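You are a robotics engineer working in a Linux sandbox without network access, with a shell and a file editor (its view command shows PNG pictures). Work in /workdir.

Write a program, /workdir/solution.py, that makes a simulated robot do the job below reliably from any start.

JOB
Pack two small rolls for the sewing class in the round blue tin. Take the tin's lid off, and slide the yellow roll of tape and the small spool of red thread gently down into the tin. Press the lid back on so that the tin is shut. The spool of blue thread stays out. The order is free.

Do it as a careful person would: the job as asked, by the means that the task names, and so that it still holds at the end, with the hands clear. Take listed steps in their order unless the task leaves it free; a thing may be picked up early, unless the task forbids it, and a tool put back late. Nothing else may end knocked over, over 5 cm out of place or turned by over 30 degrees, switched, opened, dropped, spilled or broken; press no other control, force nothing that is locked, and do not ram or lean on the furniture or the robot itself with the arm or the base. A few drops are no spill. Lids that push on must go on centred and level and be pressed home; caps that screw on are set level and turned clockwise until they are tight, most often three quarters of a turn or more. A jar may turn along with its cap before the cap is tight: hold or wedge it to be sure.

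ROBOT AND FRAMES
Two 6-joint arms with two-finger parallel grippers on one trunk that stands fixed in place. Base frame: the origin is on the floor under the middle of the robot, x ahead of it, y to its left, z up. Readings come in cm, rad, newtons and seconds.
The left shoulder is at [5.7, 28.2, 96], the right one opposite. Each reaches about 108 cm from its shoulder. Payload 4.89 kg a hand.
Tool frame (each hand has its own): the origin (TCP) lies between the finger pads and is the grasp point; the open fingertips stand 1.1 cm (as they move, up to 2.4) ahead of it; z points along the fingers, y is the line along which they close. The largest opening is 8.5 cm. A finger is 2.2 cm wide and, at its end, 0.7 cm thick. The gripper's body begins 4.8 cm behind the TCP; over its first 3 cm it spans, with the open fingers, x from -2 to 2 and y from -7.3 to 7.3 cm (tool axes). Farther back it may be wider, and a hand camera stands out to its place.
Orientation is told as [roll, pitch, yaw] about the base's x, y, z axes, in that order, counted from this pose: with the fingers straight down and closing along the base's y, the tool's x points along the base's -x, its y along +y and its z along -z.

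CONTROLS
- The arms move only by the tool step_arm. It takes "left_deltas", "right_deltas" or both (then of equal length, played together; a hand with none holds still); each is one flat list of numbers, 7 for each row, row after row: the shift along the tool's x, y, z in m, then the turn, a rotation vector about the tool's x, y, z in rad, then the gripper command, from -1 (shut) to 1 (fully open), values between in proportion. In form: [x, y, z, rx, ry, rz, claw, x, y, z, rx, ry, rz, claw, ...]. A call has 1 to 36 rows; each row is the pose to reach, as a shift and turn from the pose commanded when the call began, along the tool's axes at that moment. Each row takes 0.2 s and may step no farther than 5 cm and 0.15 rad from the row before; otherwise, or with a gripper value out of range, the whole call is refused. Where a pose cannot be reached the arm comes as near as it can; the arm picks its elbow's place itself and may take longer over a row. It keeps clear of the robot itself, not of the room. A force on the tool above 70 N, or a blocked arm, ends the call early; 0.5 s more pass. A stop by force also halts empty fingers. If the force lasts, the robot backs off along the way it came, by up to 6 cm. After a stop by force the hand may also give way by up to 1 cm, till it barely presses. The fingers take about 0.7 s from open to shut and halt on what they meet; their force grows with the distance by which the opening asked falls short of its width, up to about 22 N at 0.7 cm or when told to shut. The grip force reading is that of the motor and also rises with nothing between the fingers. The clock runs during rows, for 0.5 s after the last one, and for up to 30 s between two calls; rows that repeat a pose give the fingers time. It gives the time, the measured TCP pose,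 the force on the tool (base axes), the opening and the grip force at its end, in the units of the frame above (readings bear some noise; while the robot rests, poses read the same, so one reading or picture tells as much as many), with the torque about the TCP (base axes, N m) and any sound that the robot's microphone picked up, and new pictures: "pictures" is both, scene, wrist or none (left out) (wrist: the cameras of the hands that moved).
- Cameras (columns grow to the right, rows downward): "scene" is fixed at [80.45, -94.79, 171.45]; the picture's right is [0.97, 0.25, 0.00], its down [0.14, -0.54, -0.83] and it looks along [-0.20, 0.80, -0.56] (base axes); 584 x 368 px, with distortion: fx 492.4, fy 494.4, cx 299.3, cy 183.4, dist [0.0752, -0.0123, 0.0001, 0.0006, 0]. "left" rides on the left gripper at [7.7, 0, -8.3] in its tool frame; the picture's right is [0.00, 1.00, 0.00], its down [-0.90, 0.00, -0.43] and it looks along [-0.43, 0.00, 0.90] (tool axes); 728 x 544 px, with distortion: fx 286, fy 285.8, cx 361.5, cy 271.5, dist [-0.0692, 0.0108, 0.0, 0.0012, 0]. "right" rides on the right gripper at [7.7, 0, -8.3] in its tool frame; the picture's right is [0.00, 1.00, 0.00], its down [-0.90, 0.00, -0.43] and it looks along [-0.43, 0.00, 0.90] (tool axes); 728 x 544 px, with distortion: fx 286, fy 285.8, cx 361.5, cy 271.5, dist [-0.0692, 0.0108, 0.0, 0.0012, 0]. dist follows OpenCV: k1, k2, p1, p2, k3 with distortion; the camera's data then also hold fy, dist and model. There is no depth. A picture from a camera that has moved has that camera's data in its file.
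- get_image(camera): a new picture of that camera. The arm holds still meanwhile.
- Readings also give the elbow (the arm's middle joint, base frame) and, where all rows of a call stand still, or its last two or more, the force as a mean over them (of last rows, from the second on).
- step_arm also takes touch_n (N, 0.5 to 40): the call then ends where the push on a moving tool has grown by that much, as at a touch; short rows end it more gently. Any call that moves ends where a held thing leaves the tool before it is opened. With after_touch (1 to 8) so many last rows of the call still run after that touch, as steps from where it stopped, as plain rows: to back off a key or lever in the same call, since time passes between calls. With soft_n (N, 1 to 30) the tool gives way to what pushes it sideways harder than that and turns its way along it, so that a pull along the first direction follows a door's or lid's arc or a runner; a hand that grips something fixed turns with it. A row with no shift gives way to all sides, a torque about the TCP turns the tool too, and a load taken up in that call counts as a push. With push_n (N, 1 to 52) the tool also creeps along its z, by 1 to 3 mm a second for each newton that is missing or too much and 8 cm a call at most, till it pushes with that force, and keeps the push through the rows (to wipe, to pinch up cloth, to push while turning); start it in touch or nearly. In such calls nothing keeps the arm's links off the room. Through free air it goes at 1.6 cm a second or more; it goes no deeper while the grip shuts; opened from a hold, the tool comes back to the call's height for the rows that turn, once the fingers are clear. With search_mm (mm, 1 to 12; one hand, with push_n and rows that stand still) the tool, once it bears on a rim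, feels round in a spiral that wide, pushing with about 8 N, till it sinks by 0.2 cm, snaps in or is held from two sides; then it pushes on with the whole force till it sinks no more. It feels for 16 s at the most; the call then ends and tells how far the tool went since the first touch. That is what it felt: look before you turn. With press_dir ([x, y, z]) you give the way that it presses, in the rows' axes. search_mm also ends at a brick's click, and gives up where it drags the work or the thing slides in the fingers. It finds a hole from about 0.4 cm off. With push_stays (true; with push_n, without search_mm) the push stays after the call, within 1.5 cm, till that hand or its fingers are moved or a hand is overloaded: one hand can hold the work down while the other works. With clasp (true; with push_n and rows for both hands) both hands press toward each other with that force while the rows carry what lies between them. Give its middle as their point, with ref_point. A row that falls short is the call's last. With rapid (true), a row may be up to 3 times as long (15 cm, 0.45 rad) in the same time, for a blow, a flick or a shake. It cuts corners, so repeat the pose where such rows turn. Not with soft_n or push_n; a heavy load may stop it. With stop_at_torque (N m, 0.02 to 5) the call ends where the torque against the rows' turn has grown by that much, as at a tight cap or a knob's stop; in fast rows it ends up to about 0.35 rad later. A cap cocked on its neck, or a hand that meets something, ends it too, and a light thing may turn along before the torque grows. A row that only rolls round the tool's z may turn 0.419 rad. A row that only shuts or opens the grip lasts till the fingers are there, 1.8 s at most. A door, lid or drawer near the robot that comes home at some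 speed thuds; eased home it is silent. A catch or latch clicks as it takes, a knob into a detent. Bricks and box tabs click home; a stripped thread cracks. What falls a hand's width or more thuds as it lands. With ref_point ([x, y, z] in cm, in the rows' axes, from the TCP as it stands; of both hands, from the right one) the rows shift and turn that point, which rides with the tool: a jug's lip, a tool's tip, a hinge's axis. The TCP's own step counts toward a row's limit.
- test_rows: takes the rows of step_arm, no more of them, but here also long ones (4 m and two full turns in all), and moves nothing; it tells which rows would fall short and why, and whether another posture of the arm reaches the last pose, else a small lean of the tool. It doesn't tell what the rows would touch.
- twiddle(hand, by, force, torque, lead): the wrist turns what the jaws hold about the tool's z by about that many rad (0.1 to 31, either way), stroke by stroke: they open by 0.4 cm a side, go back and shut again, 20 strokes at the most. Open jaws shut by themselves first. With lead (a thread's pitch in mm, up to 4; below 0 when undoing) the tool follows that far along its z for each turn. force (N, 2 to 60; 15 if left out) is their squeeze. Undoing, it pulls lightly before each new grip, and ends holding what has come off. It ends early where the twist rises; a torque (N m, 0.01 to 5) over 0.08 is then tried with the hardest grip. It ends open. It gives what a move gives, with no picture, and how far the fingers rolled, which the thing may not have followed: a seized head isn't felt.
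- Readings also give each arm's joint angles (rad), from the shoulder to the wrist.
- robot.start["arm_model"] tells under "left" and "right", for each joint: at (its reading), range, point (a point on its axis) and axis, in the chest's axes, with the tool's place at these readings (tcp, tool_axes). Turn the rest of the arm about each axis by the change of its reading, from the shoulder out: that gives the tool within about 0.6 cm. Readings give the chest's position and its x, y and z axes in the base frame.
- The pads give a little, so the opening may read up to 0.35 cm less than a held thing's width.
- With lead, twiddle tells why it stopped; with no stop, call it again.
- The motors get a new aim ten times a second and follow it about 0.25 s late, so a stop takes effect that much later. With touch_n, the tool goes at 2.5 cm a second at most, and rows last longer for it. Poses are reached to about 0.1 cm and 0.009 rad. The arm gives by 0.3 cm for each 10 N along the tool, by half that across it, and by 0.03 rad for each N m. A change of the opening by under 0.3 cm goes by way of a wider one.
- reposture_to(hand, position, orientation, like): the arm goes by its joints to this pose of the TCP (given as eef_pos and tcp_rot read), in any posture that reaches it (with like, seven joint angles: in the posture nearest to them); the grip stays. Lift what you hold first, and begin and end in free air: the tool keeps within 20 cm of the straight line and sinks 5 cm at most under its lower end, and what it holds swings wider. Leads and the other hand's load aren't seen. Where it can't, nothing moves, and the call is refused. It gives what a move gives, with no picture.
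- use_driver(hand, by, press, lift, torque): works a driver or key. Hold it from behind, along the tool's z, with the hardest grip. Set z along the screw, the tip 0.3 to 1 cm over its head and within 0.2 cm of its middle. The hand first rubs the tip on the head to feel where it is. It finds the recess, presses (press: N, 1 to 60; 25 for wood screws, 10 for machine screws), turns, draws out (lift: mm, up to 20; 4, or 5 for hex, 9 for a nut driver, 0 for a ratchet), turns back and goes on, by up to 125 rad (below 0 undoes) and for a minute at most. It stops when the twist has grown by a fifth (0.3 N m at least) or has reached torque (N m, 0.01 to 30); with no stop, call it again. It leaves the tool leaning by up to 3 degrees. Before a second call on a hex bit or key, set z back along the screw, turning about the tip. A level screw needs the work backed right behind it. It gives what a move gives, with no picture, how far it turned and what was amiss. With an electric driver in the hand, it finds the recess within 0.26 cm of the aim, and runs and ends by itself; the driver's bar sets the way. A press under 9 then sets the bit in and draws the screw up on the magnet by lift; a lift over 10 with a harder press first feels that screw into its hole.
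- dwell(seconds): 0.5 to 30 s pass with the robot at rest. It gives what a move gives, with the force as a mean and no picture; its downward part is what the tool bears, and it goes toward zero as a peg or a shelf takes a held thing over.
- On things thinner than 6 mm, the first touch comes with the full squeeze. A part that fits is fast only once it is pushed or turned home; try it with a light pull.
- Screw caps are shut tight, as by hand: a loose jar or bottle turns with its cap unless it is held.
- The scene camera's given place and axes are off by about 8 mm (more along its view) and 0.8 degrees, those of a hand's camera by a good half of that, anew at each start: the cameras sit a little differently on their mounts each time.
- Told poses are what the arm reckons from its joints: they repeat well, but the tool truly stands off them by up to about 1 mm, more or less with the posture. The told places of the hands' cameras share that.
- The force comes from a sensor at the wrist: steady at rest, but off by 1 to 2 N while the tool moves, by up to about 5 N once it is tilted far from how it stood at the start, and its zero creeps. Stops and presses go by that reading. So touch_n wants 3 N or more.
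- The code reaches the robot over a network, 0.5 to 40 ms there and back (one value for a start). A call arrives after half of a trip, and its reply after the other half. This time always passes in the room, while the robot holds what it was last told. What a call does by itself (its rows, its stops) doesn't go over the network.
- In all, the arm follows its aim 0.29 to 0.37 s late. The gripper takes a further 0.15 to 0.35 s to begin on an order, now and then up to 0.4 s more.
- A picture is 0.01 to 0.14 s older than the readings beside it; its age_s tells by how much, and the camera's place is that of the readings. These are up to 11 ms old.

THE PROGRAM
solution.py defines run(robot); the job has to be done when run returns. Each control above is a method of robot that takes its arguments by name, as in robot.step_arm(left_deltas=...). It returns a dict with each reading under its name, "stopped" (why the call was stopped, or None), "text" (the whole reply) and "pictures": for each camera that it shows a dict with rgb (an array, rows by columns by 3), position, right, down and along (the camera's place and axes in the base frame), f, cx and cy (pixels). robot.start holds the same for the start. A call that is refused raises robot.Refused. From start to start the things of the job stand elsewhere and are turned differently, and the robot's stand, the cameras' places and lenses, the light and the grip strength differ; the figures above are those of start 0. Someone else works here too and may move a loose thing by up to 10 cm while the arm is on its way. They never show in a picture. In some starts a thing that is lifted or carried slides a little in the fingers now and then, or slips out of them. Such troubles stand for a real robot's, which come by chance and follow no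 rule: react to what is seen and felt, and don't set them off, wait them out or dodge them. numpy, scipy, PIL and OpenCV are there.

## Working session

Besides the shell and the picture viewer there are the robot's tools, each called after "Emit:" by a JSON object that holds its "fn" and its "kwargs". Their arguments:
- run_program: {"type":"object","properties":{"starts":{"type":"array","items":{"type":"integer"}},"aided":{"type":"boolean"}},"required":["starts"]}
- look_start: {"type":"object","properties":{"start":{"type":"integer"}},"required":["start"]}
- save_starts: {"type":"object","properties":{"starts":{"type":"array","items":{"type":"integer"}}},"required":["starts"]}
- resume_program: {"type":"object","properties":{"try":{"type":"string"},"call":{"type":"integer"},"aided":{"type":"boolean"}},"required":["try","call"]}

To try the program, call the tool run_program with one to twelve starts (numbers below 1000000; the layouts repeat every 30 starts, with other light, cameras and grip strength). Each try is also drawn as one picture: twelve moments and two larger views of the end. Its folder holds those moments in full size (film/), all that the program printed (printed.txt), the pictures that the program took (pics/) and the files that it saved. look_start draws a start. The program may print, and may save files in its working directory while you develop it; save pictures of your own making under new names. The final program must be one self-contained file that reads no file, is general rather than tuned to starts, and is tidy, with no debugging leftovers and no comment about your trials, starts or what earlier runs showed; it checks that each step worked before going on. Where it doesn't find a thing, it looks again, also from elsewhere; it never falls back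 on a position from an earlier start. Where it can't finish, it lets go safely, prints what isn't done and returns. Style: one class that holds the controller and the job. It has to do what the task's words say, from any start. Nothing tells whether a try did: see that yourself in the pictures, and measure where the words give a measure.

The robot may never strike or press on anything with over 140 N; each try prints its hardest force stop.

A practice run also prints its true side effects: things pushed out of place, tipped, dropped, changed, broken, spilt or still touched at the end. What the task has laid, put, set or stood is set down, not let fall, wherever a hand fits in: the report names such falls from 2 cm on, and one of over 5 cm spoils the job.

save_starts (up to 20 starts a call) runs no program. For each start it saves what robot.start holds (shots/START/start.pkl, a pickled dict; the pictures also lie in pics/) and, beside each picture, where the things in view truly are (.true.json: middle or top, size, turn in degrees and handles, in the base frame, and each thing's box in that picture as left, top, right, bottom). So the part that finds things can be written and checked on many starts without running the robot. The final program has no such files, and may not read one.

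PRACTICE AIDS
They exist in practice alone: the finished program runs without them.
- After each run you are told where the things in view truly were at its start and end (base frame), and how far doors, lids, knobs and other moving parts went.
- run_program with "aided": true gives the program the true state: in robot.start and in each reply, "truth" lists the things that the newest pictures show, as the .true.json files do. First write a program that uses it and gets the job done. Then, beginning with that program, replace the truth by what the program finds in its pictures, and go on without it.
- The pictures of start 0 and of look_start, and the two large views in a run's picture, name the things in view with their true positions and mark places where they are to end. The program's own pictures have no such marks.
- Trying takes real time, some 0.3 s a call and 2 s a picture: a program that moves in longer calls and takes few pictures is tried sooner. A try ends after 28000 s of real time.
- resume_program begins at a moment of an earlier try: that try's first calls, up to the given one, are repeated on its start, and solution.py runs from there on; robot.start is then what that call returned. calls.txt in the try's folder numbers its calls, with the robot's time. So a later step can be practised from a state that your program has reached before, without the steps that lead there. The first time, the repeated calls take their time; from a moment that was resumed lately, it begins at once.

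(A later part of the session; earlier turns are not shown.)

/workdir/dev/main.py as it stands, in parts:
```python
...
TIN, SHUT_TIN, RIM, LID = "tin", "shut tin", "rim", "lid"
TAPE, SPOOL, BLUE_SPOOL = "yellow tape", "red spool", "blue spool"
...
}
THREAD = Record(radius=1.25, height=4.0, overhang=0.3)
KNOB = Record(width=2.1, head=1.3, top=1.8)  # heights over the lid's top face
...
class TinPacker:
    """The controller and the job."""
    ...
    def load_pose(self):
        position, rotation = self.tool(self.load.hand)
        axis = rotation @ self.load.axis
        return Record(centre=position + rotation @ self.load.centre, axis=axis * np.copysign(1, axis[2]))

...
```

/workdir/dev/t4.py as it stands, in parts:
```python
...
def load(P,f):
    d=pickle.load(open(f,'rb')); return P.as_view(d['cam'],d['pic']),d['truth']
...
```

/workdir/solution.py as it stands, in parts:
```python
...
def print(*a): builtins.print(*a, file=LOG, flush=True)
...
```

```bash
cd /workdir && sed -n 520,1101p dev/main.py
```

```text
            for distance, turn, pitch in ((17, 0, 0.5), (12, -1.2, 0.25), (7, 0, 0), (12, 1.2, 0.25)):
                view = self.look(hand, self.poses[LID].centre, distance, turn * SIDE[hand], pitch)
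                fits = [self.fit(SHUT_TIN, [blob], self.poses[TIN].centre, UP, height_slack=5)
                        for blob in self.blobs(view, SHUT_TIN)[:2]]
                tin = max(fits, key=lambda pose: pose.support, default=None)
                if not tin or tin.support < 0.3:
                    break
                blobs += tin.blobs
                self.set_shut_tin(tin.centre, self.bottom(SHUT_TIN, tin))
            else:
                def misses(x):
                    return [self.gaps(SHUT_TIN, blob, x[6:], UP, self.camera(blob.view, x[:6])) for blob in blobs]

                def residuals(x):
                    return np.r_[self.soften(np.concatenate(misses(x)) / 0.05), x[:3] / 0.4, x[3:6] / 0.007]

                x = least_squares(residuals, np.r_[np.zeros(6), tin.centre], method="lm", x_scale="jac").x
                if max(np.median(np.abs(miss)) for miss in misses(x)) < 0.07 and norm(x[:3]) < 2.5:
                    self.mounts[hand] = x[:6]
                    self.set_shut_tin(x[6:], x[8] - SHAPES[SHUT_TIN].height / 2)
                    return self.table
        raise RuntimeError(f"the {hand} camera's views of the tin do not agree")

    def survey(self, hand, aside=30):
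        """A wide view of this hand's side of the table."""
        position = self.poses[TIN].centre + [-14, SIDE[hand] * aside, 25]
        self.opening[hand] = FULL_OPENING
        self.travel(hand, position, self.attitude(0, 0.35))
        return self.picture(hand)

    def map_table(self, views):
        """Map, in cells of 1 cm, how far each point of the table is from anything but bare white top."""
        x, y = np.meshgrid(np.arange(30.0, 110), np.arange(-100.0, 100), indexing="ij")
        cells = np.dstack([x, y, np.full(x.shape, self.table)])
        bare = np.zeros(x.shape, bool)
        for view in views:
            colour = self.sample(view.hsv, self.project(view, cells))
            bare |= (colour[..., 1] < 0.16) & (colour[..., 2] > 0.68)
        self.bare = Record(cells=cells, room=distance_transform_edt(np.pad(bare, 1))[1:-1, 1:-1])

    def search(self, name):
        """Look for a thing all over the table, from one place after another."""
        if self.spot(name, [self.picture(camera) for camera in self.mounts]):
            return True
        for aside in (30, 55, 5):
            for hand in sorted(SIDE, key=lambda hand: hand != self.hands.get(name)):
                self.rest(OTHER[hand])
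                if self.spot(name, [self.survey(hand, aside), self.picture("scene")]):
                    return True
        for hand, turn in (("left", 0), ("left", -1.4), ("right", 0), ("right", 1.4)):
            if self.spot(name, [self.look(hand, self.poses[TIN].centre, 18, turn)]):
                return True
        return False

    def locate(self, name):
        """Measure a thing's pose from close by; from two sides unless it rests level."""
        for attempt, turn in enumerate((0, 0, 0.9, -0.9, 0, 0.5)):
            if attempt % 3 == 1 and not self.search(name):
                continue
            first = self.inspect(name, turn)
            if first and first.resting:
                return first
            second = first and self.inspect(name, turn + 1 if turn <= 0 else turn - 1)
            if second and second.resting:
                return second
            if second:
                pose = self.fit_tilted(name, first.blobs + second.blobs, second.centre)
                if pose.support > 0.3 and pose.support > 0.35 * (first.support + second.support):
                    self.poses[name] = pose
                    return pose
        raise RuntimeError(f"the {name} cannot be found")

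    def inspect(self, name, turn):
        pose = self.poses[name]
        distance = self.top(name, pose) - pose.centre[2] + {LID: 11, TAPE: 12, SPOOL: 9}[name]
        view = self.look(self.hand_for(name), pose.centre, distance, turn, 0.3 if name == SPOOL else 0)
        return self.spot(name, [view], pose.centre, 20)

    def look(self, hand, target, distance, turn=0.0, pitch=0.0):
        """Point the open hand at a target, leaning outward as far as the reach demands, and take a picture."""
        self.rest(OTHER[hand])
        outward = self.unit((target - self.arms[hand].base) * FLAT)
        upright = self.attitude(np.arctan2(outward[1], outward[0]) + turn, pitch)
        for lean in np.arange(0, MAX_TILT, 0.07):
            rotation = self.turn(np.cross(outward, UP) * lean) @ upright
            position = target - rotation @ [2, 0, distance]
            while position[2] < self.safe_height(self.hand_points(FULL_OPENING), position, rotation, 2.5):
                position = position - rotation[:, 2]
            if self.posture(hand, position, rotation)[0] < MAX_STRETCH - 0.015:
                break
        self.opening[hand] = FULL_OPENING
        self.travel(hand, position, rotation)
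        return self.picture(hand)

    def find_open_tin(self, hand):
        """Measure the open tin by its rim, and tie to that what the resting hand sees of its wall."""
        for distance, turn in ((16, 0), (22, 0.7), (22, -0.7), (16, 0)):
            self.rest(OTHER[hand])
            self.track_tin(OTHER[hand], least=1.0)
            before = self.poses[TIN].centre
            view = self.look(hand, before, distance, turn)
            if self.find_rim(view) and norm(self.poses[TIN].centre - before) < 3:
                wall = self.tin_wall(OTHER[hand])
                if wall is not None and norm(self.poses[TIN].centre - wall) < 0.8:
                    self.wall_bias = (self.poses[TIN].centre - wall) * FLAT
                return view
        raise RuntimeError("the open tin cannot be found")

    def tin_wall(self, hand):
        """The tin's centre by the foot of its wall, which stays in view under a hand or the lid."""
        view, tin = self.picture(hand), self.poses[TIN]
        fits = [self.fit(TIN, [blob], tin.centre, UP, height_slack=0.001) for blob in self.blobs(view, TIN)[:3]]
        fits = [pose for pose in fits if pose.support > 0.2 and norm(pose.centre - tin.centre) < 14]
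        return max(fits, key=lambda pose: pose.support).centre if fits else None

    def track_tin(self, hand, least=0.1):
        """Follow the tin if it has been moved. Tells by how much."""
        wall = self.tin_wall(hand)
        moved = np.zeros(3) if wall is None else (wall + self.wall_bias - self.poses[TIN].centre) * FLAT
        if norm(moved) > least:
            self.move_tin(moved)
        return norm(moved)

    def move_tin(self, moved):
        for name in (TIN, *self.packed):
            self.poses[name].centre = self.poses[name].centre + moved

    def find_rim(self, view):
        """Find the open tin as the circle of edges near where it was."""
        ring = self.ring(UP, TANGENTS) * SHAPES[RIM].radius
        expected = self.poses[TIN].centre * FLAT + UP * (self.table + SHAPES[TIN].height)
        smooth = cv2.GaussianBlur(view.image, (0, 0), 1.5)
        slopes = np.dstack([cv2.Sobel(smooth, -1, *order, scale=0.125) for order in ((1, 0), (0, 1))])

        def outline(centres):
            pixels = self.project(view, centres[..., None, :] + ring)
            along = self.unit(np.roll(pixels, -1, -2) - np.roll(pixels, 1, -2))
            return pixels, along[..., ::-1] * [-1, 1]

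        for span in (1.5, 12):
            steps = np.arange(-span, span + 0.1, 0.3)
            centres = expected + np.array([[x, y, 0] for x in steps for y in steps])
            pixels, normals = outline(centres)
            slope = self.sample(slopes, pixels)
            edges = norm(slope[..., :3] * normals[..., :1] + slope[..., 3:] * normals[..., 1:], axis=-1)
            centre = centres[np.sqrt(np.minimum(edges, 0.1)).sum(1).argmax()]
            for reach in (5, 3):
                pixels, normals = outline(centre)
                seen = self.sample(view.hsv, pixels)[:, 2] > 0
                if seen.sum() < TANGENTS / 3:
                    break
                blob = Record(view=view, planes=self.edge_planes(view, pixels[seen], normals[seen], reach))
                rim = self.fit(RIM, [blob], centre * FLAT + expected * UP, UP)
                centre = rim.centre
            else:
                if rim.support > 0.6:
                    self.move_tin((centre - expected) * FLAT)
                    return True
        return False

    def spot(self, name, views, near=None, within=np.inf):
        """Recognise a thing in these views, and remember and give its pose."""
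        shape, found = SHAPES[name], []
        for view in views:
            origin, axes = self.camera(view)
            for blob in self.blobs(view, name):
                ray = blob.ray @ axes
                distance = (self.table + 3 - origin[2]) / min(ray[2], -0.05)
                guess = origin + ray * distance
                size = blob.size * distance / np.hypot(shape.radius, shape.height / 2)
                nearby = near is None or norm((guess - near) * FLAT) < within + shape.radius + 2
                if 0.3 < size < 2.2 and nearby and self.in_reach(guess):
                    pose = self.explain(name, blob, origin, ray)
                    nearby = near is None or norm((pose.centre - near) * FLAT) < within
                    if pose.support > self.least_support(name) and nearby:
                        found.append(pose)
        if not found:
            return None
        self.poses[name] = self.most_agreed(found, 5)
        return self.poses[name]

    def explain(self, name, blob, origin, ray):
        """The pose that explains a blob: resting on the table or in the tin if it can be, else tilted."""
        shape, fits = SHAPES[name], []
        stances = [(UP, shape.height / 2)]
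        if name == SPOOL:
            stances += [(axis, shape.radius) for axis in self.ring(UP, 8)[:4]]
        for level in (self.table, self.place_in_tin(name)[2]):
            for axis, height in stances:
                guess = origin + ray * (level + height - origin[2]) / ray[2]
                over_tin = norm((guess - self.poses[TIN].centre) * FLAT) < SHAPES[TIN].radius
                if name == LID or over_tin == (level > self.table):
                    fits.append(self.fit(name, [blob], guess, axis))
        best = max((pose for pose in fits if pose.resting), default=Record(support=0),
                   key=lambda pose: pose.support + 0.03 * pose.axis[2])
        if best.support > 0.85 * len(blob.planes) / TANGENTS:
            return best
        tilted = self.fit_tilted(name, [blob], origin + ray * (self.table + 4 - origin[2]) / ray[2])
        if not -1.5 < self.bottom(name, tilted) - self.table < (9 if name == LID else 4):
            tilted.support = 0
        return best if best.support > max(tilted.support - 0.12, 0) else tilted

    def refit(self, name, view, pose, loose):
        """A thing's pose in a view, close to the pose expected."""
        slack = dict(height_slack=0.4, tilt_slack=0.08, side_slack=0.4) if loose else {}
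        fits = [self.fit(name, [blob], pose.centre, pose.axis, **slack) for blob in self.blobs(view, name)[:4]]
        fits = [fit for fit in fits if norm(fit.centre - pose.centre) < 3.5
                and fit.support > 0.7 * self.least_support(name)]
        return max(fits, key=lambda fit: fit.support, default=None)

    def in_reach(self, point):
        return any(norm(point - arm.base) < 1.25 * arm.length for arm in self.arms.values())

    @staticmethod
    def least_support(name):
        return 0.6 if name in (SPOOL, BLUE_SPOOL) else 0.3

    @staticmethod
    def most_agreed(poses, radius):
        """Of the poses that most views agree on, the best seen."""
        def backing(pose):
            votes = {}
            for other in poses:
                if norm(other.centre - pose.centre) < radius:
                    view = id(other.blobs[0].view)
                    votes[view] = max(votes.get(view, 0), other.support + 0.3 * other.resting)
            own = pose.support + 0.12 * pose.resting + 0.3 * (pose.blobs[0].view.camera != "scene")
            return sum(votes.values()) + 0.5 * own
        return max(poses, key=backing)

    # ------------------------------------------------------------------ fitting cylinders to outlines

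    def fit(self, name, blobs, centre, axis, height_slack=0.03, tilt_slack=0.002, side_slack=100.0):
        """Fit a thing to the planes that graze it. Its support is the share of a whole outline that agrees."""
        cameras = [self.camera(blob.view) for blob in blobs]
        noise = [0.03 + 1.2 * norm(centre - origin) / blob.view.matrix[0, 0]
                 for blob, (origin, _) in zip(blobs, cameras)]
        swings = self.ring(axis, 4)[:2]
        yaw_slack = 1.0 if abs(axis[2]) < 0.1 else tilt_slack
        slack = np.array([side_slack, side_slack, height_slack, yaw_slack, tilt_slack])

        def misses(x):
            pose = centre + x[:3], self.unit(axis + x[3:] @ swings)
            return np.concatenate([self.gaps(name, blob, *pose, camera) / scale
                                   for blob, camera, scale in zip(blobs, cameras, noise)])

        x = np.zeros(5)
        for loss in (self.soften, np.arctan):
            x = least_squares(lambda x: np.concatenate([loss(misses(x)), x / slack]), x, method="lm",
                              x_scale=[1, 1, 1, 0.2, 0.2], ftol=1e-4, max_nfev=200).x
        fitted = self.unit(axis + x[3:] @ swings)
        return Record(centre=centre + x[:3], axis=fitted * np.copysign(1, fitted[2]), blobs=blobs,
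                      support=np.exp(-misses(x) ** 2 / 2).sum() / TANGENTS / len(blobs),
                      resting=tilt_slack < 0.01 and abs(x[2]) < 0.35)

    def fit_tilted(self, name, blobs, centre):
        axes = [UP, *self.unit(self.ring(UP, 4) + UP), *self.unit(self.ring(UP, 8)[:4] + 0.15 * UP)]
        fits = [self.fit(name, blobs, centre, axis, height_slack=3, tilt_slack=1) for axis in axes]
        return max(fits, key=lambda pose: pose.support)

    def gaps(self, name, blob, centre, axis, camera):
        """How far a thing in this pose stands out beyond each of the planes that graze a blob."""
        origin, axes = camera
        normals = blob.planes @ axes
        along = normals @ axis
        across = np.sqrt(np.maximum(1 - along ** 2, 1e-12))
        radius, end = SHAPES[name].radius, SHAPES[name].height / 2 * np.abs(along)
        if name == SHUT_TIN:
            radius = np.where(along > 0, radius, SHAPES[TIN].radius)
        elif name in (SPOOL, BLUE_SPOOL):
            # Only the near side of the thread has colour, and the nearer flange hides a part of it.
            rise = (origin - centre) @ axis
            outward = origin - centre - rise * axis
            distance = max(norm(outward), THREAD.radius + 0.5)
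< truncated lines 275-306 >
...), dist=np.array(picture.get("dist", np.zeros(5)), float))

    def camera(self, view, mount=None):
        """A camera's place and axes, corrected for how it sits on its mount."""
        mount = self.mounts[view.camera] if mount is None else mount
        return view.origin + mount[:3] @ view.axes, self.turn(mount[3:]) @ view.axes

    def blobs(self, view, name):
        """The patches of a thing's colour, largest first, each with the planes through the camera that graze it."""
        hue, spread, saturation, chromas = COLOURS[SHAPES[name].colour]
        h, s, v = cv2.split(view.hsv)
        coloured = (np.abs((h - hue + 180) % 360 - 180) < spread) & (s > saturation)
        rounded = name not in (SPOOL, BLUE_SPOOL)
        normals = self.ring(UP, TANGENTS)[:, :2]
        contours, blobs = [], []
        for chroma in chromas:
            mask = cv2.morphologyEx(np.uint8(coloured & (s * v > chroma)), cv2.MORPH_OPEN, np.ones((3, 3)))
            contours += cv2.findContours(mask, cv2.RETR_LIST, cv2.CHAIN_APPROX_NONE)[0]
        for contour in contours:
            area = cv2.contourArea(cv2.convexHull(contour))
            is_hole = cv2.contourArea(contour, oriented=True) > 0
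            if is_hole or area < (250 if rounded else 15):
                continue
            line = gaussian_filter1d(contour[:, 0].astype(float), 2 if rounded else 0.7, axis=0, mode="wrap")
            pixels = line[(line @ normals.T).argmax(0)] + 0.5 * normals
            valid = ((pixels > 2) & (pixels < np.array(h.shape[::-1]) - 3)).all(1)
            if rounded:
                # A corner in a round thing's outline is where something hides it.
                strides = [norm(pixels - np.roll(pixels, step, 0), axis=1) for step in (-2, 2)]
                valid &= np.minimum(*strides) > 0.04 * np.sqrt(area / np.pi)
            if valid.sum() < 12:
                continue
            planes = self.edge_planes(view, pixels[valid], normals[valid], 2.5 if rounded else 1)
            if name == TIN:
                planes = planes[planes @ view.axes @ UP < -0.1]
            rays = self.unit(self.rays(view, pixels))
            ray = self.unit(rays.max(0) + rays.min(0))
            blobs.append(Record(view=view, planes=planes, area=area, ray=ray, size=norm(rays - ray, axis=1).max()))
        return sorted(blobs, key=lambda blob: -blob.area)

    def edge_planes(self, view, pixels, normals, reach):
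        """Move outline points onto the sharpest edge along their normals; give the planes that graze them."""
        along = normals[:, ::-1] * [-1, 1]
        steps = np.arange(-reach - 1, reach + 1.01, 0.25)
        lines = pixels[:, None] + steps[:, None] * normals[:, None]
        profiles = sum(self.sample(view.image, lines + side * along[:, None], "nearest") for side in (-1.5, 0, 1.5))
        sharpness = norm(gaussian_filter1d(profiles, 2, axis=1, order=1, mode="nearest"), axis=2)
        edge = pixels + steps[4:-4][sharpness[:, 4:-4].argmax(1), None] * normals
        return self.unit(np.cross(self.rays(view, edge + along), self.rays(view, edge - along)))

    @staticmethod
    def sample(image, pixels, outside="constant"):
        return np.stack([map_coordinates(image[..., k], [pixels[..., 1], pixels[..., 0]], order=1, mode=outside)
                         for k in range(image.shape[2])], -1)

    @staticmethod
    def rays(view, pixels):
        stop = (cv2.TERM_CRITERIA_COUNT + cv2.TERM_CRITERIA_EPS, 30, 1e-6)
        points = cv2.undistortPointsIter(pixels.reshape(-1, 1, 2), view.matrix, view.dist, None, None, stop)
        return np.c_[points[:, 0], np.ones(len(points))]

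    def project(self, view, points):
        origin, axes = self.camera(view)
        local = (points - origin) @ axes.T
        x, y = (local[..., k] / np.maximum(local[..., 2], 0.1) for k in (0, 1))
        k1, k2, p1, p2, k3 = view.dist
        square = np.minimum(x * x + y * y, 4)
        radial = 1 + square * (k1 + square * (k2 + square * k3))
        x, y = (x * radial + 2 * p1 * x * y + p2 * (square + 2 * x * x),
                y * radial + 2 * p2 * x * y + p1 * (square + 2 * y * y))
        return np.stack([x, y], -1) * view.matrix.diagonal()[:2] + view.matrix[:2, 2]

    # ------------------------------------------------------------------ moving

    def tool(self, hand):
        rotation = Rotation.from_euler("xyz", self.state[f"{hand}_tcp_rot"]).as_matrix() @ FINGERS_DOWN
        return np.array(self.state[f"{hand}_eef_pos"], float), rotation

    def note(self, reply):
        self.state = reply
        self.listen(reply)

    def listen(self, reply):
        """The lid snaps as it goes home and pops as it comes off."""
        heard = str(reply.get("heard"))
        if "snap" in heard or "pop" in heard:
            self.snapped = heard.rfind("snap") > heard.rfind("pop")

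    def follow(self, hand, poses, step=4.0, **options):
        """Move the tool straight from pose to pose. Tells whether it arrived without a stop."""
        self.resting_hands.discard(hand)
        path = [self.tool(hand)]
        for position, rotation in poses:
            start, frame = path[-1]
            swing = Rotation.from_matrix(frame.T @ rotation).as_rotvec()
            count = int(np.ceil(max(norm(position - start) / step, norm(swing) / 0.12) - 1e-6))
            path += [(start + (position - start) * k / count, frame @ self.turn(swing * k / count))
                     for k in range(1, count + 1)]
        path = path[1:] + path[-1:]
        claw = np.clip(2 * self.opening[hand] / FULL_OPENING - 1, -1, 1)
        for first in range(0, len(path), MAX_ROWS):
            part = path[first:first + MAX_ROWS]
            start, frame = self.tool(hand)
            rows = [[*(position - start) @ frame / 100, *Rotation.from_matrix(frame.T @ rotation).as_rotvec(), claw]
                    for position, rotation in part]
            self.note(self.robot.step_arm(**{f"{hand}_deltas": np.ravel(rows).tolist()}, **options))
            position, rotation = self.tool(hand)
            if self.state["stopped"] or norm(position - part[-1][0]) > 0.8 or norm(rotation - part[-1][1]) > 0.04:
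                return False
        return True

    def shift(self, hand, by, step=2.0, **options):
        position, rotation = self.tool(hand)
        return self.follow(hand, [(position + by, rotation)], step, **options)

    def grip(self, hand, opening):
        self.opening[hand] = opening
        row = [0.0] * 6 + [float(np.clip(2 * opening / FULL_OPENING - 1, -1, 1))]
        self.note(self.robot.step_arm(**{f"{hand}_deltas": row * 2}))

    def travel(self, hand, position, rotation):
        """Go to a pose, no higher than it takes to pass over the things on the way."""
        start, frame = self.tool(hand)
        frames = [frame, rotation]
        if abs(self.posture(hand, start, frame)[1] - self.posture(hand, position, rotation)[1]) > 2.2:
            outward = (start + position) / 2 - self.arms[hand].base
            frames.insert(1, self.attitude(np.arctan2(outward[1], outward[0]), 0.2))
        frames = Rotation.from_matrix(frames)
        swing = (frames[:-1].inv() * frames[1:]).magnitude().sum()
        shares = np.linspace(0, 1, int(max(norm((position - start) * FLAT) / 2.9, swing / 0.115)) + 2)
        rotations = Slerp(np.linspace(0, 1, len(frames)), frames)(shares).as_matrix()
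        positions = start + shares[:, None] * (position - start)
        loaded = self.load and self.load.hand == hand
        points = self.hand_points(self.load.width if loaded else FULL_OPENING)
        if loaded:
            points = np.vstack([points, self.surface(self.load.name, self.load)])
        else:
            points = np.vstack([points, self.hand_points(3.0)])
        heights = np.array([self.safe_height(points, *pose, 2.7) for pose in zip(positions, rotations)])
        heights = maximum_filter1d(heights, 3)
        if not loaded:
            heights = np.maximum(heights, positions[:, 2])
        heights = np.r_[start[2], heights, position[2]]
        arch = np.minimum(np.maximum.accumulate(heights), np.maximum.accumulate(heights[::-1])[::-1])
        positions[:, 2] = arch[1:-1]
        return self.follow(hand, [*zip(positions, rotations), (position, rotation)], step=3.0 if loaded else 4.0)

    def safe_height(self, points, position, rotation, margin):
        """The least height of the tool at which these points of it stay over the table and the things."""
        points = points @ rotation.T + position * FLAT
        height = self.table - points[:, 2].min()
        for name, pose in self.poses.items():
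            shape = SHAPES[name]
            spread = shape.radius + shape.height / 2 * norm(pose.axis * FLAT)
            parts = [(pose.centre, spread, self.top(name, pose))]
            if name == LID:
                knob = pose.centre + pose.axis * (shape.height / 2 + KNOB.top)
                parts.append((knob, KNOB.width / 2, knob[2]))
            for middle, radius, top in parts:
                over = norm((points - middle) * FLAT, axis=1) < radius + 1.5
                if over.any():
                    height = max(height, top - points[over, 2].min())
        return height + margin

    def rest(self, hand):
        """Take an empty hand out of the other's way, to where its camera sees the tin from the side."""
        if hand not in self.resting_hands:
            self.opening[hand] = FULL_OPENING
            position = self.poses[TIN].centre + [-14, SIDE[hand] * 34, 22]
            self.travel(hand, position, self.attitude(-SIDE[hand] * 0.7, 0.4))
            self.resting_hands.add(hand)

    # ------------------------------------------------------------------ geometry

    def arm_geometry(self, hand):
        model = self.robot.start["arm_model"][hand]
        points, axes = np.array(model["point"]), np.array(model["axis"])
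        wrist = points[5] + axes[5] * ((points[6] - points[5]) @ axes[5])
        length = sum(norm(np.cross(points[b] - points[a], axes[1])) for a, b in ((1, 3), (3, 4)))
        return Record(base=points[0] + self.robot.start["chest position"], length=length,
                      offset=(wrist - points[0]) @ axes[1], link=norm(wrist - points[5]),
                      tool=norm(model["tcp"] - wrist))

    def posture(self, hand, position, rotation):
        """The share of its length that the arm needs for a pose, and the roll of its last joint."""
        arm = self.arms[hand]
        wrist = position - arm.tool * rotation[:, 2] - arm.base
        heading = np.arctan2(wrist[1], wrist[0]) - np.arcsin(np.clip(arm.offset / norm(wrist[:2]), -1, 1))
        sideways = np.array([-np.sin(heading), np.cos(heading), 0])
        link = self.unit(np.cross(rotation[:, 2], sideways))
        stretch = norm(wrist - arm.link * link - arm.offset * sideways) / arm.length
        return stretch, np.arctan2(link @ rotation[:, 1], -link @ rotation[:, 0])

    def strain(self, hand, position, rotation):
        stretch, roll = self.posture(hand, position, rotation)
        if stretch > MAX_STRETCH or abs(roll) > MAX_ROLL:
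            return np.inf
        return 40 * max(stretch - 0.965, 0) + 0.25 * roll ** 2

    @staticmethod
    def fingertip(opening):
        """How far the fingertips stand ahead of the TCP; they swing on links."""
        return np.sqrt(5.715 ** 2 - (opening / 2 - 0.55) ** 2) - 3.26

    def hand_points(self, opening):
        """Points over the fingers, their links, the gripper's body and its camera, in the tool's frame."""
        tip, half = self.fingertip(opening), opening / 2
        knuckle = 6.3 + opening / FULL_OPENING
        slices = [(tip, 1.1, half, half + 0.7), (tip - 1.2, 1.1, half, half + 0.8), (tip - 2.4, 1.1, half, half + 1.2),
                  (tip - 3.6, 1.4, half, half + 1.8), (tip - 4.8, 1.9, half, half + 3.0),
                  (-4.8, 2.0, 0, knuckle), (-6.3, 2.0, 0, knuckle), (-7.8, 3.8, 0, knuckle), (-10, 3.8, 0, 4.5)]
        points = [[x, side * y, z] for z, depth, inner, outer in slices for side in (-1, 1)
                  for x in np.linspace(-depth, depth, 2 * int(depth + 0.5) + 1)
                  for y in np.linspace(inner, outer, int(outer - inner) + 2)]
        camera = [[x, y, z] for x in (4.5, 5.5, 6.5, 7.5, 8.5, 9.7) for y in (-2.3, -1, 0, 1, 2.3) for z in (-7.2, -10)]
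        return np.array(points + camera)

    @staticmethod
    def as_load(name, hand, pose, tool, width):
        position, rotation = tool
        return Record(name=name, hand=hand, width=width,
                      centre=(pose.centre - position) @ rotation, axis=pose.axis @ rotation)

    def load_pose(self):
        position, rotation = self.tool(self.load.hand)
        axis = rotation @ self.load.axis
        return Record(centre=position + rotation @ self.load.centre, axis=axis * np.copysign(1, axis[2]))

    def surface(self, name, pose):
        shape = SHAPES[name]
        return np.vstack([pose.centre + end * shape.height * pose.axis + share * shape.radius * self.ring(pose.axis, 24)
                          for end in (-0.5, 0.5) for share in (0.3, 0.65, 1)])

    @staticmethod
    def distances(name, pose, points):
        """The distances of points from a thing, below zero inside it."""
        shape = SHAPES[name]
        along = (points - pose.centre) @ pose.axis
        radial = norm(points - pose.centre - along[:, None] * pose.axis, axis=1)
        side = np.maximum(radial - shape.radius, shape.bore - radial if shape.bore else -np.inf)
        end = np.abs(along) - shape.height / 2
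        return np.hypot(np.maximum(side, 0), np.maximum(end, 0)) + np.minimum(np.maximum(side, end), 0)

    def gap(self, one, other):
        apart = norm((self.poses[one].centre - self.poses[other].centre) * FLAT)
        return apart - SHAPES[one].radius - SHAPES[other].radius

    @staticmethod
    def top(name, pose):
        shape = SHAPES[name]
        return pose.centre[2] + shape.height / 2 * abs(pose.axis[2]) + shape.radius * norm(pose.axis * FLAT)

    def bottom(self, name, pose):
        return 2 * pose.centre[2] - self.top(name, pose)

    def ring(self, axis, count):
        """Unit vectors evenly round an axis, the first of them level."""
        first = self.unit(np.cross(UP, axis)) if norm(axis * FLAT) > 0.05 else self.unit(np.cross([0, 1, 0], axis))
        angles = np.arange(count)[:, None] * 2 * np.pi / count
        return np.cos(angles) * first + np.sin(angles) * np.cross(axis, first)

    @staticmethod
    def attitude(yaw, pitch):
        """The tool's rotation with its fingers swung forward from straight down, then turned about the vertical."""
        return Rotation.from_euler("yz", [-pitch, yaw]).as_matrix() @ FINGERS_DOWN

    @staticmethod
    def turn(vector):
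        return Rotation.from_rotvec(vector).as_matrix()

    @staticmethod
    def unit(vectors):
        return vectors / np.maximum(norm(vectors, axis=-1, keepdims=True), 1e-12)


def run(robot):
    TinPacker(robot).run()
```

```bash
cd /workdir && cat dev/t4.py dev/mont.py dev/base.py; sed -n 1,80p dev/e3.py
```

```text
import pickle,glob,json,time,numpy as np,cv2
from main import *
import main
np.set_printoptions(precision=2,suppress=True,linewidth=170)
mounts=pickle.load(open('dev/mounts.pkl','rb'))
def mk(i): return TinPacker(Record(start=pickle.load(open(f'shots/{i}/start.pkl','rb'))))
def load(P,f):
    d=pickle.load(open(f,'rb')); return P.as_view(d['cam'],d['pic']),d['truth']
def setup(run):
    P=mk(int(run.split('start')[1])); P.mounts.update({h:mounts[run,h] for h in SIDE})
    v,T=load(P,run+'/survey_left.pkl'); P.set_shut_tin(np.array(T['clip tin']['centre']),90.); return P
if __name__=='__main__':
  for i in range(20):
    P=mk(i); t=time.time(); P.find_shut_tin()
    T={t['name']:np.array(t['centre']) for t in json.load(open(f'shots/{i}/pics/000_scene.true.json'))['things']}
    print(i,P.poses[TIN].centre-T['clip tin'],round(time.time()-t,1),end='; ')
  D=[]
  for run in sorted(glob.glob('runs/005*')):
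    P=setup(run)
    for f in ['spool0','spool1','survey_left','spoolin','spoolheld0','cal_left1']:
        v,T=load(P,f'{run}/{f}.pkl'); c=np.array(T['red thread spool']['centre']); cam=P.camera(v)
        B=P.blobs(v,SPOOL)
        if B: D.append((P,min(B,key=lambda b:np.abs(P.gaps(SPOOL,b,c,UP,cam)).mean()),c,cam,f))
  def res(x):
    THREAD.radius,THREAD.height,THREAD.overhang=x
    return np.concatenate([P.gaps(SPOOL,b,c,UP,cam) for P,b,c,cam,f in D])
  s=least_squares(res,[1.25,4,.3],loss='soft_l1',f_scale=.1); print('\nthread',s.x); S={}
  for P,b,c,cam,f in D:
    p=P.fit(SPOOL,[b],c,UP); S.setdefault(f,[]).append([norm(p.centre-c),p.support])
  for f,v in S.items(): print(f,*np.array(v).T)
import sys,pickle,cv2,numpy as np
out,cols,sc=sys.argv[1],int(sys.argv[2]),float(sys.argv[3])
ims=[]
for f in sys.argv[4:]:
    im=pickle.load(open(f,'rb'))['pic']['rgb'][...,::-1] if f.endswith('pkl') else cv2.imread(f)
    c=np.zeros((544,728,3),np.uint8)
    s=min(728/im.shape[1],544/im.shape[0]); im=cv2.resize(im,None,fx=s,fy=s)[:544,:728]
    c[:im.shape[0],:im.shape[1]]=im
    c=cv2.resize(c,None,fx=sc,fy=sc,interpolation=cv2.INTER_AREA)
    cv2.putText(c,f.split('/')[-1][:-4],(3,14),0,.5,(0,0,255),1)
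    ims.append(c)
while len(ims)%cols: ims.append(ims[0]*0)
cv2.imwrite(out,np.vstack([np.hstack(ims[i:i+cols]) for i in range(0,len(ims),cols)]))
import numpy as np, cv2, pickle
from scipy.spatial.transform import Rotation as Rot
DOWN = np.diag([-1.0, 1.0, -1.0])
class B:
    def __init__(s, robot):
        s.r = robot; s.o = robot.start; s.claw = {h: 1.0 for h in ('left', 'right')}; s.n = 0
        s.truth = {}
        s.upd(robot.start)
    def upd(s, o):
        t = o.get('truth')
        if t is None: return
        if isinstance(t, dict): t = t.get('things', t)
        for x in t:
            if 'centre' in x: s.truth[x['name']] = x
    def pos(s, h): return np.array(s.o[h + '_eef_pos'], float)
    def rot(s, h): return Rot.from_euler('xyz', s.o[h + '_tcp_rot']).as_matrix() @ DOWN
    def R(s, yaw=0, pitch=0, roll=0): return Rot.from_euler('xyz', [roll, pitch, yaw]).as_matrix() @ DOWN
    def rows(s, h, p, R, step, n=None):
        p0, R0 = s.pos(h), s.rot(h)
        d = R0.T @ (np.array(p, float) - p0) if p is not None else np.zeros(3)
        rv = Rot.from_matrix(R0.T @ R).as_rotvec() if R is not None else np.zeros(3)
        n = n or int(max(1, np.ceil(np.linalg.norm(d) / step), np.ceil(np.linalg.norm(rv) / .13)))
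        return [[*(d * k / n / 100), *(rv * k / n), s.claw[h]] for k in range(1, n + 1)]
    def go(s, h, p=None, R=None, step=4, width=None, hold=0, tag='', **kw):
        if width is not None: s.claw[h] = float(np.clip(width / 4.25 - 1, -1, 1))
        rows = s.rows(h, p, R, step); rows += [rows[-1]] * hold
        s.o = s.r.step_arm(**{h + '_deltas': [float(v) for r in rows for v in r]}, **kw)
        s.upd(s.o); s.show(h, tag)
        return s.o
    def show(s, h, tag=''):
        o = s.o
        print(tag, h, 't', o['time_s'], o[h + '_eef_pos'], o[h + '_tcp_rot'], 'F', o[h + '_force'], 'T', o[h + '_torque'], 'w', o[h + '_width'], o[h + '_finger_force'], o['stopped'], {k: v for k, v in o.items() if 'sound' in k or 'heard' in k})
    def pic(s, c, name):
        o = s.r.get_image(camera=c); s.upd(o)
        pickle.dump(dict(pic=o['pictures'][c], cam=c, state={k: v for k, v in s.o.items() if k != 'pictures'}, truth=dict(s.truth)), open(f'{name}.pkl', 'wb'))
        return o
    def tr(s, *names):
        for n in names or s.truth:
            t = s.truth[n]; print('   TRUE', n, t['centre'], t['tilt'], t['foot_top_z'], t['yaw'])
import builtins
LOG = open('log.txt', 'w')
def print(*a): builtins.print(*a, file=LOG, flush=True)
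NAMES = ['clip tin', 'lid', 'masking tape', 'red thread spool', 'blue thread spool']
class C(B):
    last = {}
    def show(s, h, tag=''):
        o = s.o
        print(tag, h[0], o['time_s'], o[h + '_eef_pos'], 'F', o[h + '_force'][2], 'w', o[h + '_width'], o[h + '_finger_force'], (o['stopped'] or '')[:110], o.get('heard', ''), [k+str(v) for k,v in o.items() if 'short' in k])
        for n in NAMES:
            t = s.truth.get(n)
            if t and (t['centre'], t['tilt']) != s.last.get(n):
                s.last[n] = (t['centre'], t['tilt']); print('      ', n, t['centre'], t['tilt'], 'rel', np.round(t['centre'] - s.pos(h), 1))
    def xy(s, n): return np.array(s.truth[n]['centre'][:2])
def run(robot):
    b = C(robot); h = 'right'
    tin = b.xy('clip tin')
    for hh, sg in (('left', 1), ('right', -1)):
        b.go(hh, [tin[0]-14, tin[1] + sg * 28, 120], b.R(0, -.35), tag='survey'); b.pic(hh, 'survey_' + hh)
    for hh, sg in (('left', 1), ('right', -1)):
        for k, (yaw, dx, dy, z) in enumerate([(-1.5*sg, -3, 0, 110), (0, -3, 3*sg, 111), (1.3*sg, -4, 4*sg, 108), (-.5*sg, -2, 2*sg, 105)]):
            tin = b.xy('clip tin')
            b.go(hh, [tin[0]+dx, tin[1]+dy, z], b.R(yaw), tag='cal'); b.pic(hh, f'cal_{hh}{k}')
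        if hh == 'left': b.go(hh, [tin[0]-14, tin[1] + 36, 118], b.R(0, -.35))
    R = b.R(.5, -.2)
    for k in range(2):
        tin = b.xy('clip tin'); b.go(h, [*(tin-[.4,.22]), 104], R, width=4.5, tag='over knob')
    b.go(h, [*(tin-[.4,.22]), 101.6], R, tag='knob'); b.go(h, width=0, hold=1, tag='shut'); b.pic(h, 'held0')
    b.go(h, [*(tin-[.4,.22]), 104.5], R, step=.6, tag='lift')
    tape = b.xy('masking tape')
    spot = np.array([tin[0]-2, tape[1]-23 if tape[1] > tin[1]-44 else tin[1]-23])
    b.go(h, [*spot, 104.5], R, step=3, tag='carry'); b.pic(h, 'held1')
    b.go(h, [*spot, 95.5], R, tag='lower'); b.go(h, [*spot, 93], R, step=.2, touch_n=4, tag='set')
    zl = b.pos(h)[2]
    b.go(h, width=5, tag='open'); b.go(h, [*spot, 108], R, width=8.5, tag='up'); b.pic(h, 'lid0')
    for tries in range(2):
        for k in range(2):
            tape = b.xy('masking tape'); b.go(h, [tape[0], tape[1]-4.7, 108-9*k], b.R(), width=5, tag='over tape'); b.pic(h, f'tape{k}')
        tape = b.xy('masking tape'); b.go(h, [tape[0], tape[1]-4.7, 97], b.R(), tag='over tape')
        b.go(h, [tape[0], tape[1]-4.7, 92.75], b.R(), tag='tape'); b.go(h, width=0, hold=1, tag='shut')
        b.go(h, [tape[0], tape[1]-4.7, 105.5], b.R(), step=3, tag='lift'); b.pic(h, 'tapeheld0')
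        if b.o[h+'_width'] < 1: continue
        tin = b.xy('clip tin'); R2 = b.R(-.8); g = tin - 2.3 * R2[:2, 1]
        b.go(h, [*g, 105.5], R2, step=3, tag='carry'); b.pic(h, 'tapeheld1')
        if b.o[h+'_width'] < 1: continue
        b.go(h, [*g, 94.5], R2, step=.5, touch_n=5, tag='lower'); b.go(h, [*g, 92], R2, step=.15, touch_n=3, tag='set')
        b.go(h, width=3.5, tag='open'); b.go(h, [*g, 106], R2, tag='up'); b.go(h, [*(tin-[3,3]), 109], b.R(.5), width=8.5); b.pic(h, 'tapein')
        break
    b.go(h, [*spot, 108], R, width=8.5, tag='away')
    h = 'left'
    for tries in range(2):
        sp = b.xy('red thread spool'); blue = np.array([tin[0]-3, tin[1]+30]); d = blue - sp
        yaw = (np.arctan2(d[1], d[0]) + np.pi/2) % np.pi - np.pi/2 if np.linalg.norm(d) < 10 else 0
        if np.linalg.norm(sp - tin) < 18: d = tin - sp; yaw = np.arctan2(d[1], d[0])
        R2 = b.R(yaw)
        for k in range(2):
            sp = b.xy('red thread spool'); b.go(h, [*sp, 108-8*k], R2, width=6, tag='over spool'); b.pic(h, f'spool{k}')
        sp = b.xy('red thread spool'); b.go(h, [*sp, 98], R2, tag='over spool')
        b.go(h, [*sp, 94.3 if b.truth['red thread spool']['tilt'] < 30 else 92.8], R2, tag='spool'); b.go(h, width=0, hold=1, tag='shut')
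        b.go(h, [*sp, 106], R2, step=3, tag='lift'); b.pic(h, 'spoolheld0')
        if b.o[h+'_width'] < 1: continue
        g = b.xy('masking tape'); R2 = b.R(-.5)
        b.go(h, [*g, 106], R2, step=3, tag='carry'); b.pic(h, 'spoolheld1')
        if b.o[h+'_width'] < 1: continue
        b.go(h, [*g, 95.5], R2, step=.5, touch_n=5, tag='lower'); b.go(h, [*g, 92], R2, step=.15, touch_n=3, tag='set')
        b.go(h, width=4, tag='open'); b.go(h, [*g, 106], R2, tag='up'); b.go(h, [*(tin+[-3,3]), 109], R2, width=8.5); b.pic(h, 'spoolin')
        break
    b.go(h, [tin[0]-14, tin[1] + 36, 118], b.R(0, -.35)); b.pic(h, 'leftaway')
    h = 'right'
    if 'lid' in b.truth: spot = b.xy('lid') - [.4,.22]
    b.go(h, [*spot, 98], R, width=4.5, tag='over lid'); b.pic(h, 'lid1')
    if 'lid' in b.truth: spot = b.xy('lid') - [.4,.22]
    b.go(h, [*spot, 97], R, tag='over lid'); b.go(h, [*spot, 94.5], R, tag='knob'); b.go(h, width=0, hold=1, tag='shut')
    b.go(h, [*spot, 104.5], R, step=3, tag='lift'); tin = b.xy('clip tin') - [.4,.22]
    b.go(h, [*tin, 104.5], R, step=3, tag='carry'); b.pic(h, 'held2')
    b.go(h, [*tin, 100], R, step=.15, touch_n=12, tag='press')
    b.go(h, width=5, tag='open'); b.go(h, [*tin, 108], R, width=8.5, tag='up'); b.pic(h, 'closed')
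    b.go(h, [55, -25, 118], b.R())
```

```bash
cd /workdir && sed -n 790,828p dev/main.py; sed -i 's/THREAD = Record(radius=1.25, height=4.0, overhang=0.3)/THREAD = Record(radius=1.24, height=3.9, overhang=0.87)/' dev/main.py; grep -n "^THREAD" dev/main.py
```

```text
            # Only the near side of the thread has colour, and the nearer flange hides a part of it.
            rise = (origin - centre) @ axis
            outward = origin - centre - rise * axis
            distance = max(norm(outward), THREAD.radius + 0.5)
            bearing = np.arccos(np.clip(normals @ self.unit(outward) / across, -1, 1))
            radius = THREAD.radius * np.cos(np.maximum(bearing - np.arccos(THREAD.radius / distance), 0))
            half = THREAD.height / 2
            hidden = min(THREAD.overhang * max(abs(rise) - half, 0) / (distance - THREAD.radius), 2 * half)
            toward = along * np.copysign(1, rise)
            end = np.maximum((half - hidden) * toward, -half * toward)
        return normals @ (centre - origin) + radius * across + end

    @staticmethod
    def soften(misses):
        return misses / (1 + misses ** 2) ** 0.25

    # ------------------------------------------------------------------ pictures

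    def picture(self, camera):
        reply = self.robot.get_image(camera=camera)
        self.listen(reply)
        return self.as_view(camera, reply["pictures"][camera])

    @staticmethod
    def as_view(camera, picture):
        """A picture balanced so that the table is white, with its camera's data."""
        image = cv2.GaussianBlur(np.asarray(picture["rgb"], np.float32), (0, 0), 0.8)
        pixels = image[::3, ::3].reshape(-1, 3)
        paleness = pixels.min(1)
        low, high = np.percentile(paleness, [88, 98])
        image /= np.maximum(np.median(pixels[(paleness >= low) & (paleness <= high)], 0), 1)
        matrix = [[picture["f"], 0, picture["cx"]], [0, picture.get("fy", picture["f"]), picture["cy"]], [0, 0, 1]]
        return Record(camera=camera, image=image, hsv=cv2.cvtColor(image, cv2.COLOR_RGB2HSV),
                      origin=np.array(picture["position"], float),
                      axes=np.array([picture["right"], picture["down"], picture["along"]], float),
                      matrix=np.array(matrix, float), dist=np.array(picture.get("dist", np.zeros(5)), float))

    def camera(self, view, mount=None):
        """A camera's place and axes, corrected for how it sits on its mount."""
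33:THREAD = Record(radius=1.24, height=3.9, overhang=0.87)
```

```bash
cd /workdir && cat > dev/wrap.py <<'EOF'


# ======== practice wrapper
import time, pickle, traceback, builtins
LOG = open('log.txt', 'w')
np.set_printoptions(precision=2, suppress=True, linewidth=170)
TN = {TIN: 'clip tin', LID: 'lid', TAPE: 'masking tape', SPOOL: 'red thread spool', BLUE_SPOOL: 'blue thread spool'}
D = Record(depth=0, truth={}, last={}, calls=0, pics=0, P=None, cpu=time.process_time(), maxcpu=0, events=[])
def log(*a): builtins.print('  ' * D.depth + ' '.join(str(x) for x in a), file=LOG, flush=True)
def upd(o):
    for x in o.get('truth') or []:
        if 'centre' in x: D.truth[x['name']] = x
    for n, tn in TN.items():
        t = D.truth.get(tn)
        if t:
            now = np.r_[t['centre'], t['tilt'] / 10]
            if n not in D.last or norm(now - D.last[n]) > 0.05:
                held = D.P and D.P.load and D.P.load.name == n
                log('      TRUE', n, t['centre'], t['tilt'], *(['est err', D.P.load_pose().centre - t['centre']] if held and 'time_s' not in o else []))
                D.last[n] = now
class Spy:
    def __init__(s, robot): s.r = robot; s.start = robot.start; s.Refused = robot.Refused; upd(robot.start)
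    def __getattr__(s, name):
        def call(**kw):
            cpu = time.process_time() - D.cpu; D.maxcpu = max(D.maxcpu, cpu)
            if name == 'step_arm': kw = inject(s, kw)
            o = getattr(s.r, name)(**kw); D.calls += 1
            if name == 'get_image':
                D.pics += 1
                pickle.dump(dict(pic=o['pictures'][kw['camera']], cam=kw['camera'], truth={**D.truth, **{x['name']: x for x in o.get('truth') or [] if 'centre' in x}},
                                 mounts=D.P.mounts, table=D.P.table, poses={n: (p.centre, p.axis) for n, p in D.P.poses.items()}, load=D.P.load and vars(D.P.load),
                                 state={k: v for k, v in D.P.state.items() if k not in ('pictures', 'truth')}), open(f'p{D.calls:03d}.pkl', 'wb'))
                log(f'#{D.calls} pic', kw['camera'], f'cpu {cpu:.1f}' if cpu > .5 else '')
            else:
                h = 'left' if 'left_deltas' in kw else 'right'
                log(f'#{D.calls}', name, h[0], len(kw.get(h + '_deltas', [])) // 7, 't', o['time_s'], o[h + '_eef_pos'], np.array(o[h + '_tcp_rot']), 'F', o[h + '_force'], 'w', o[h + '_width'],
                    (o['stopped'] or '')[:70], o.get('heard') or '', f'cpu {cpu:.1f}' if cpu > .5 else '')
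            upd(o); D.cpu = time.process_time()
            return o
        return call
def inject(s, kw): return kw
def fmt(v, name=None):
    if isinstance(v, Record):
        if hasattr(v, 'image'): return 'view:' + v.camera
        if hasattr(v, 'centre'):
            t = D.truth.get(TN.get(name))
            return (f"{v.centre} tilt {np.degrees(np.arccos(min(1, abs(v.axis[2])))):.1f} sup {getattr(v, 'support', 0):.2f} rest {getattr(v, 'resting', '-')}"
                    + (f" ERR {v.centre - t['centre']} truetilt {t['tilt']}" if t else ''))
        if hasattr(v, 'position'): return f"{v.position} z {v.rotation[:, 2]} y {v.rotation[:, 1]} cost {v.cost:.2f}"
    if isinstance(v, list): return '[' + ','.join(fmt(x) for x in v) + ']'
    if isinstance(v, float): return f'{v:.2f}'
    return str(v)
def traced(name, quiet=False):
    f = getattr(TinPacker, name)
    def g(self, *a, **k):
        head = f"{name}({', '.join([fmt(x) for x in a] + [f'{n}={fmt(x)}' for n, x in k.items()])})"
        if not quiet: log(head)
        D.depth += not quiet
        try: r = f(self, *a, **k)
        finally: D.depth -= not quiet
        if quiet or r is not None: log(f"{name}({a[0] if a and isinstance(a[0], str) else ''})", '->', fmt(r, a[0] if a and isinstance(a[0], str) else None))
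        if name in ('calibrate', 'find_rim', 'track_tin') and 'clip tin' in D.truth:
            log('   tin ERR', self.poses[TIN].centre - D.truth['clip tin']['centre'])
        if name in ('pick', 'lower_into_tin', 'press_lid_on', 'set_down', 'search') and (not r or name == 'search'): D.events.append(f"{name}{'-' + a[0].split()[-1] if a and isinstance(a[0], str) else ''}@{D.calls}")
        return r
    setattr(TinPacker, name, g)
for n in 'prepare open_tin fill_tin pack shut_tin let_go_safely pick carry set_down lay_on_table lower_into_tin press_lid_on calibrate search locate find_open_tin release nudge'.split():
    if hasattr(TinPacker, n): traced(n)
for n in 'spot refit plan_grasp free_place find_rim track_tin'.split(): traced(n, True)
def run(robot):
    t0 = time.process_time()
    D.P = TinPacker(Spy(robot))
    try: D.P.run()
    except Exception:
        log(traceback.format_exc()); builtins.print(traceback.format_exc()[-500:])
    builtins.print(f"calls {D.calls} pics {D.pics} t {D.P.state['time_s']} cpu {time.process_time() - t0:.0f} max {D.maxcpu:.1f}", *D.events)
EOF
cat > dev/mk.sh <<'EOF'
#!/bin/sh
cd /workdir && cat dev/main.py dev/wrap.py "$@" > solution.py && python3 -m py_compile solution.py && echo built
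EOF
chmod +x dev/mk.sh; dev/mk.sh; df -h /workdir | tail -1
```

```text
built
/dev/vda        252G  2.3G   79G   3% /
```

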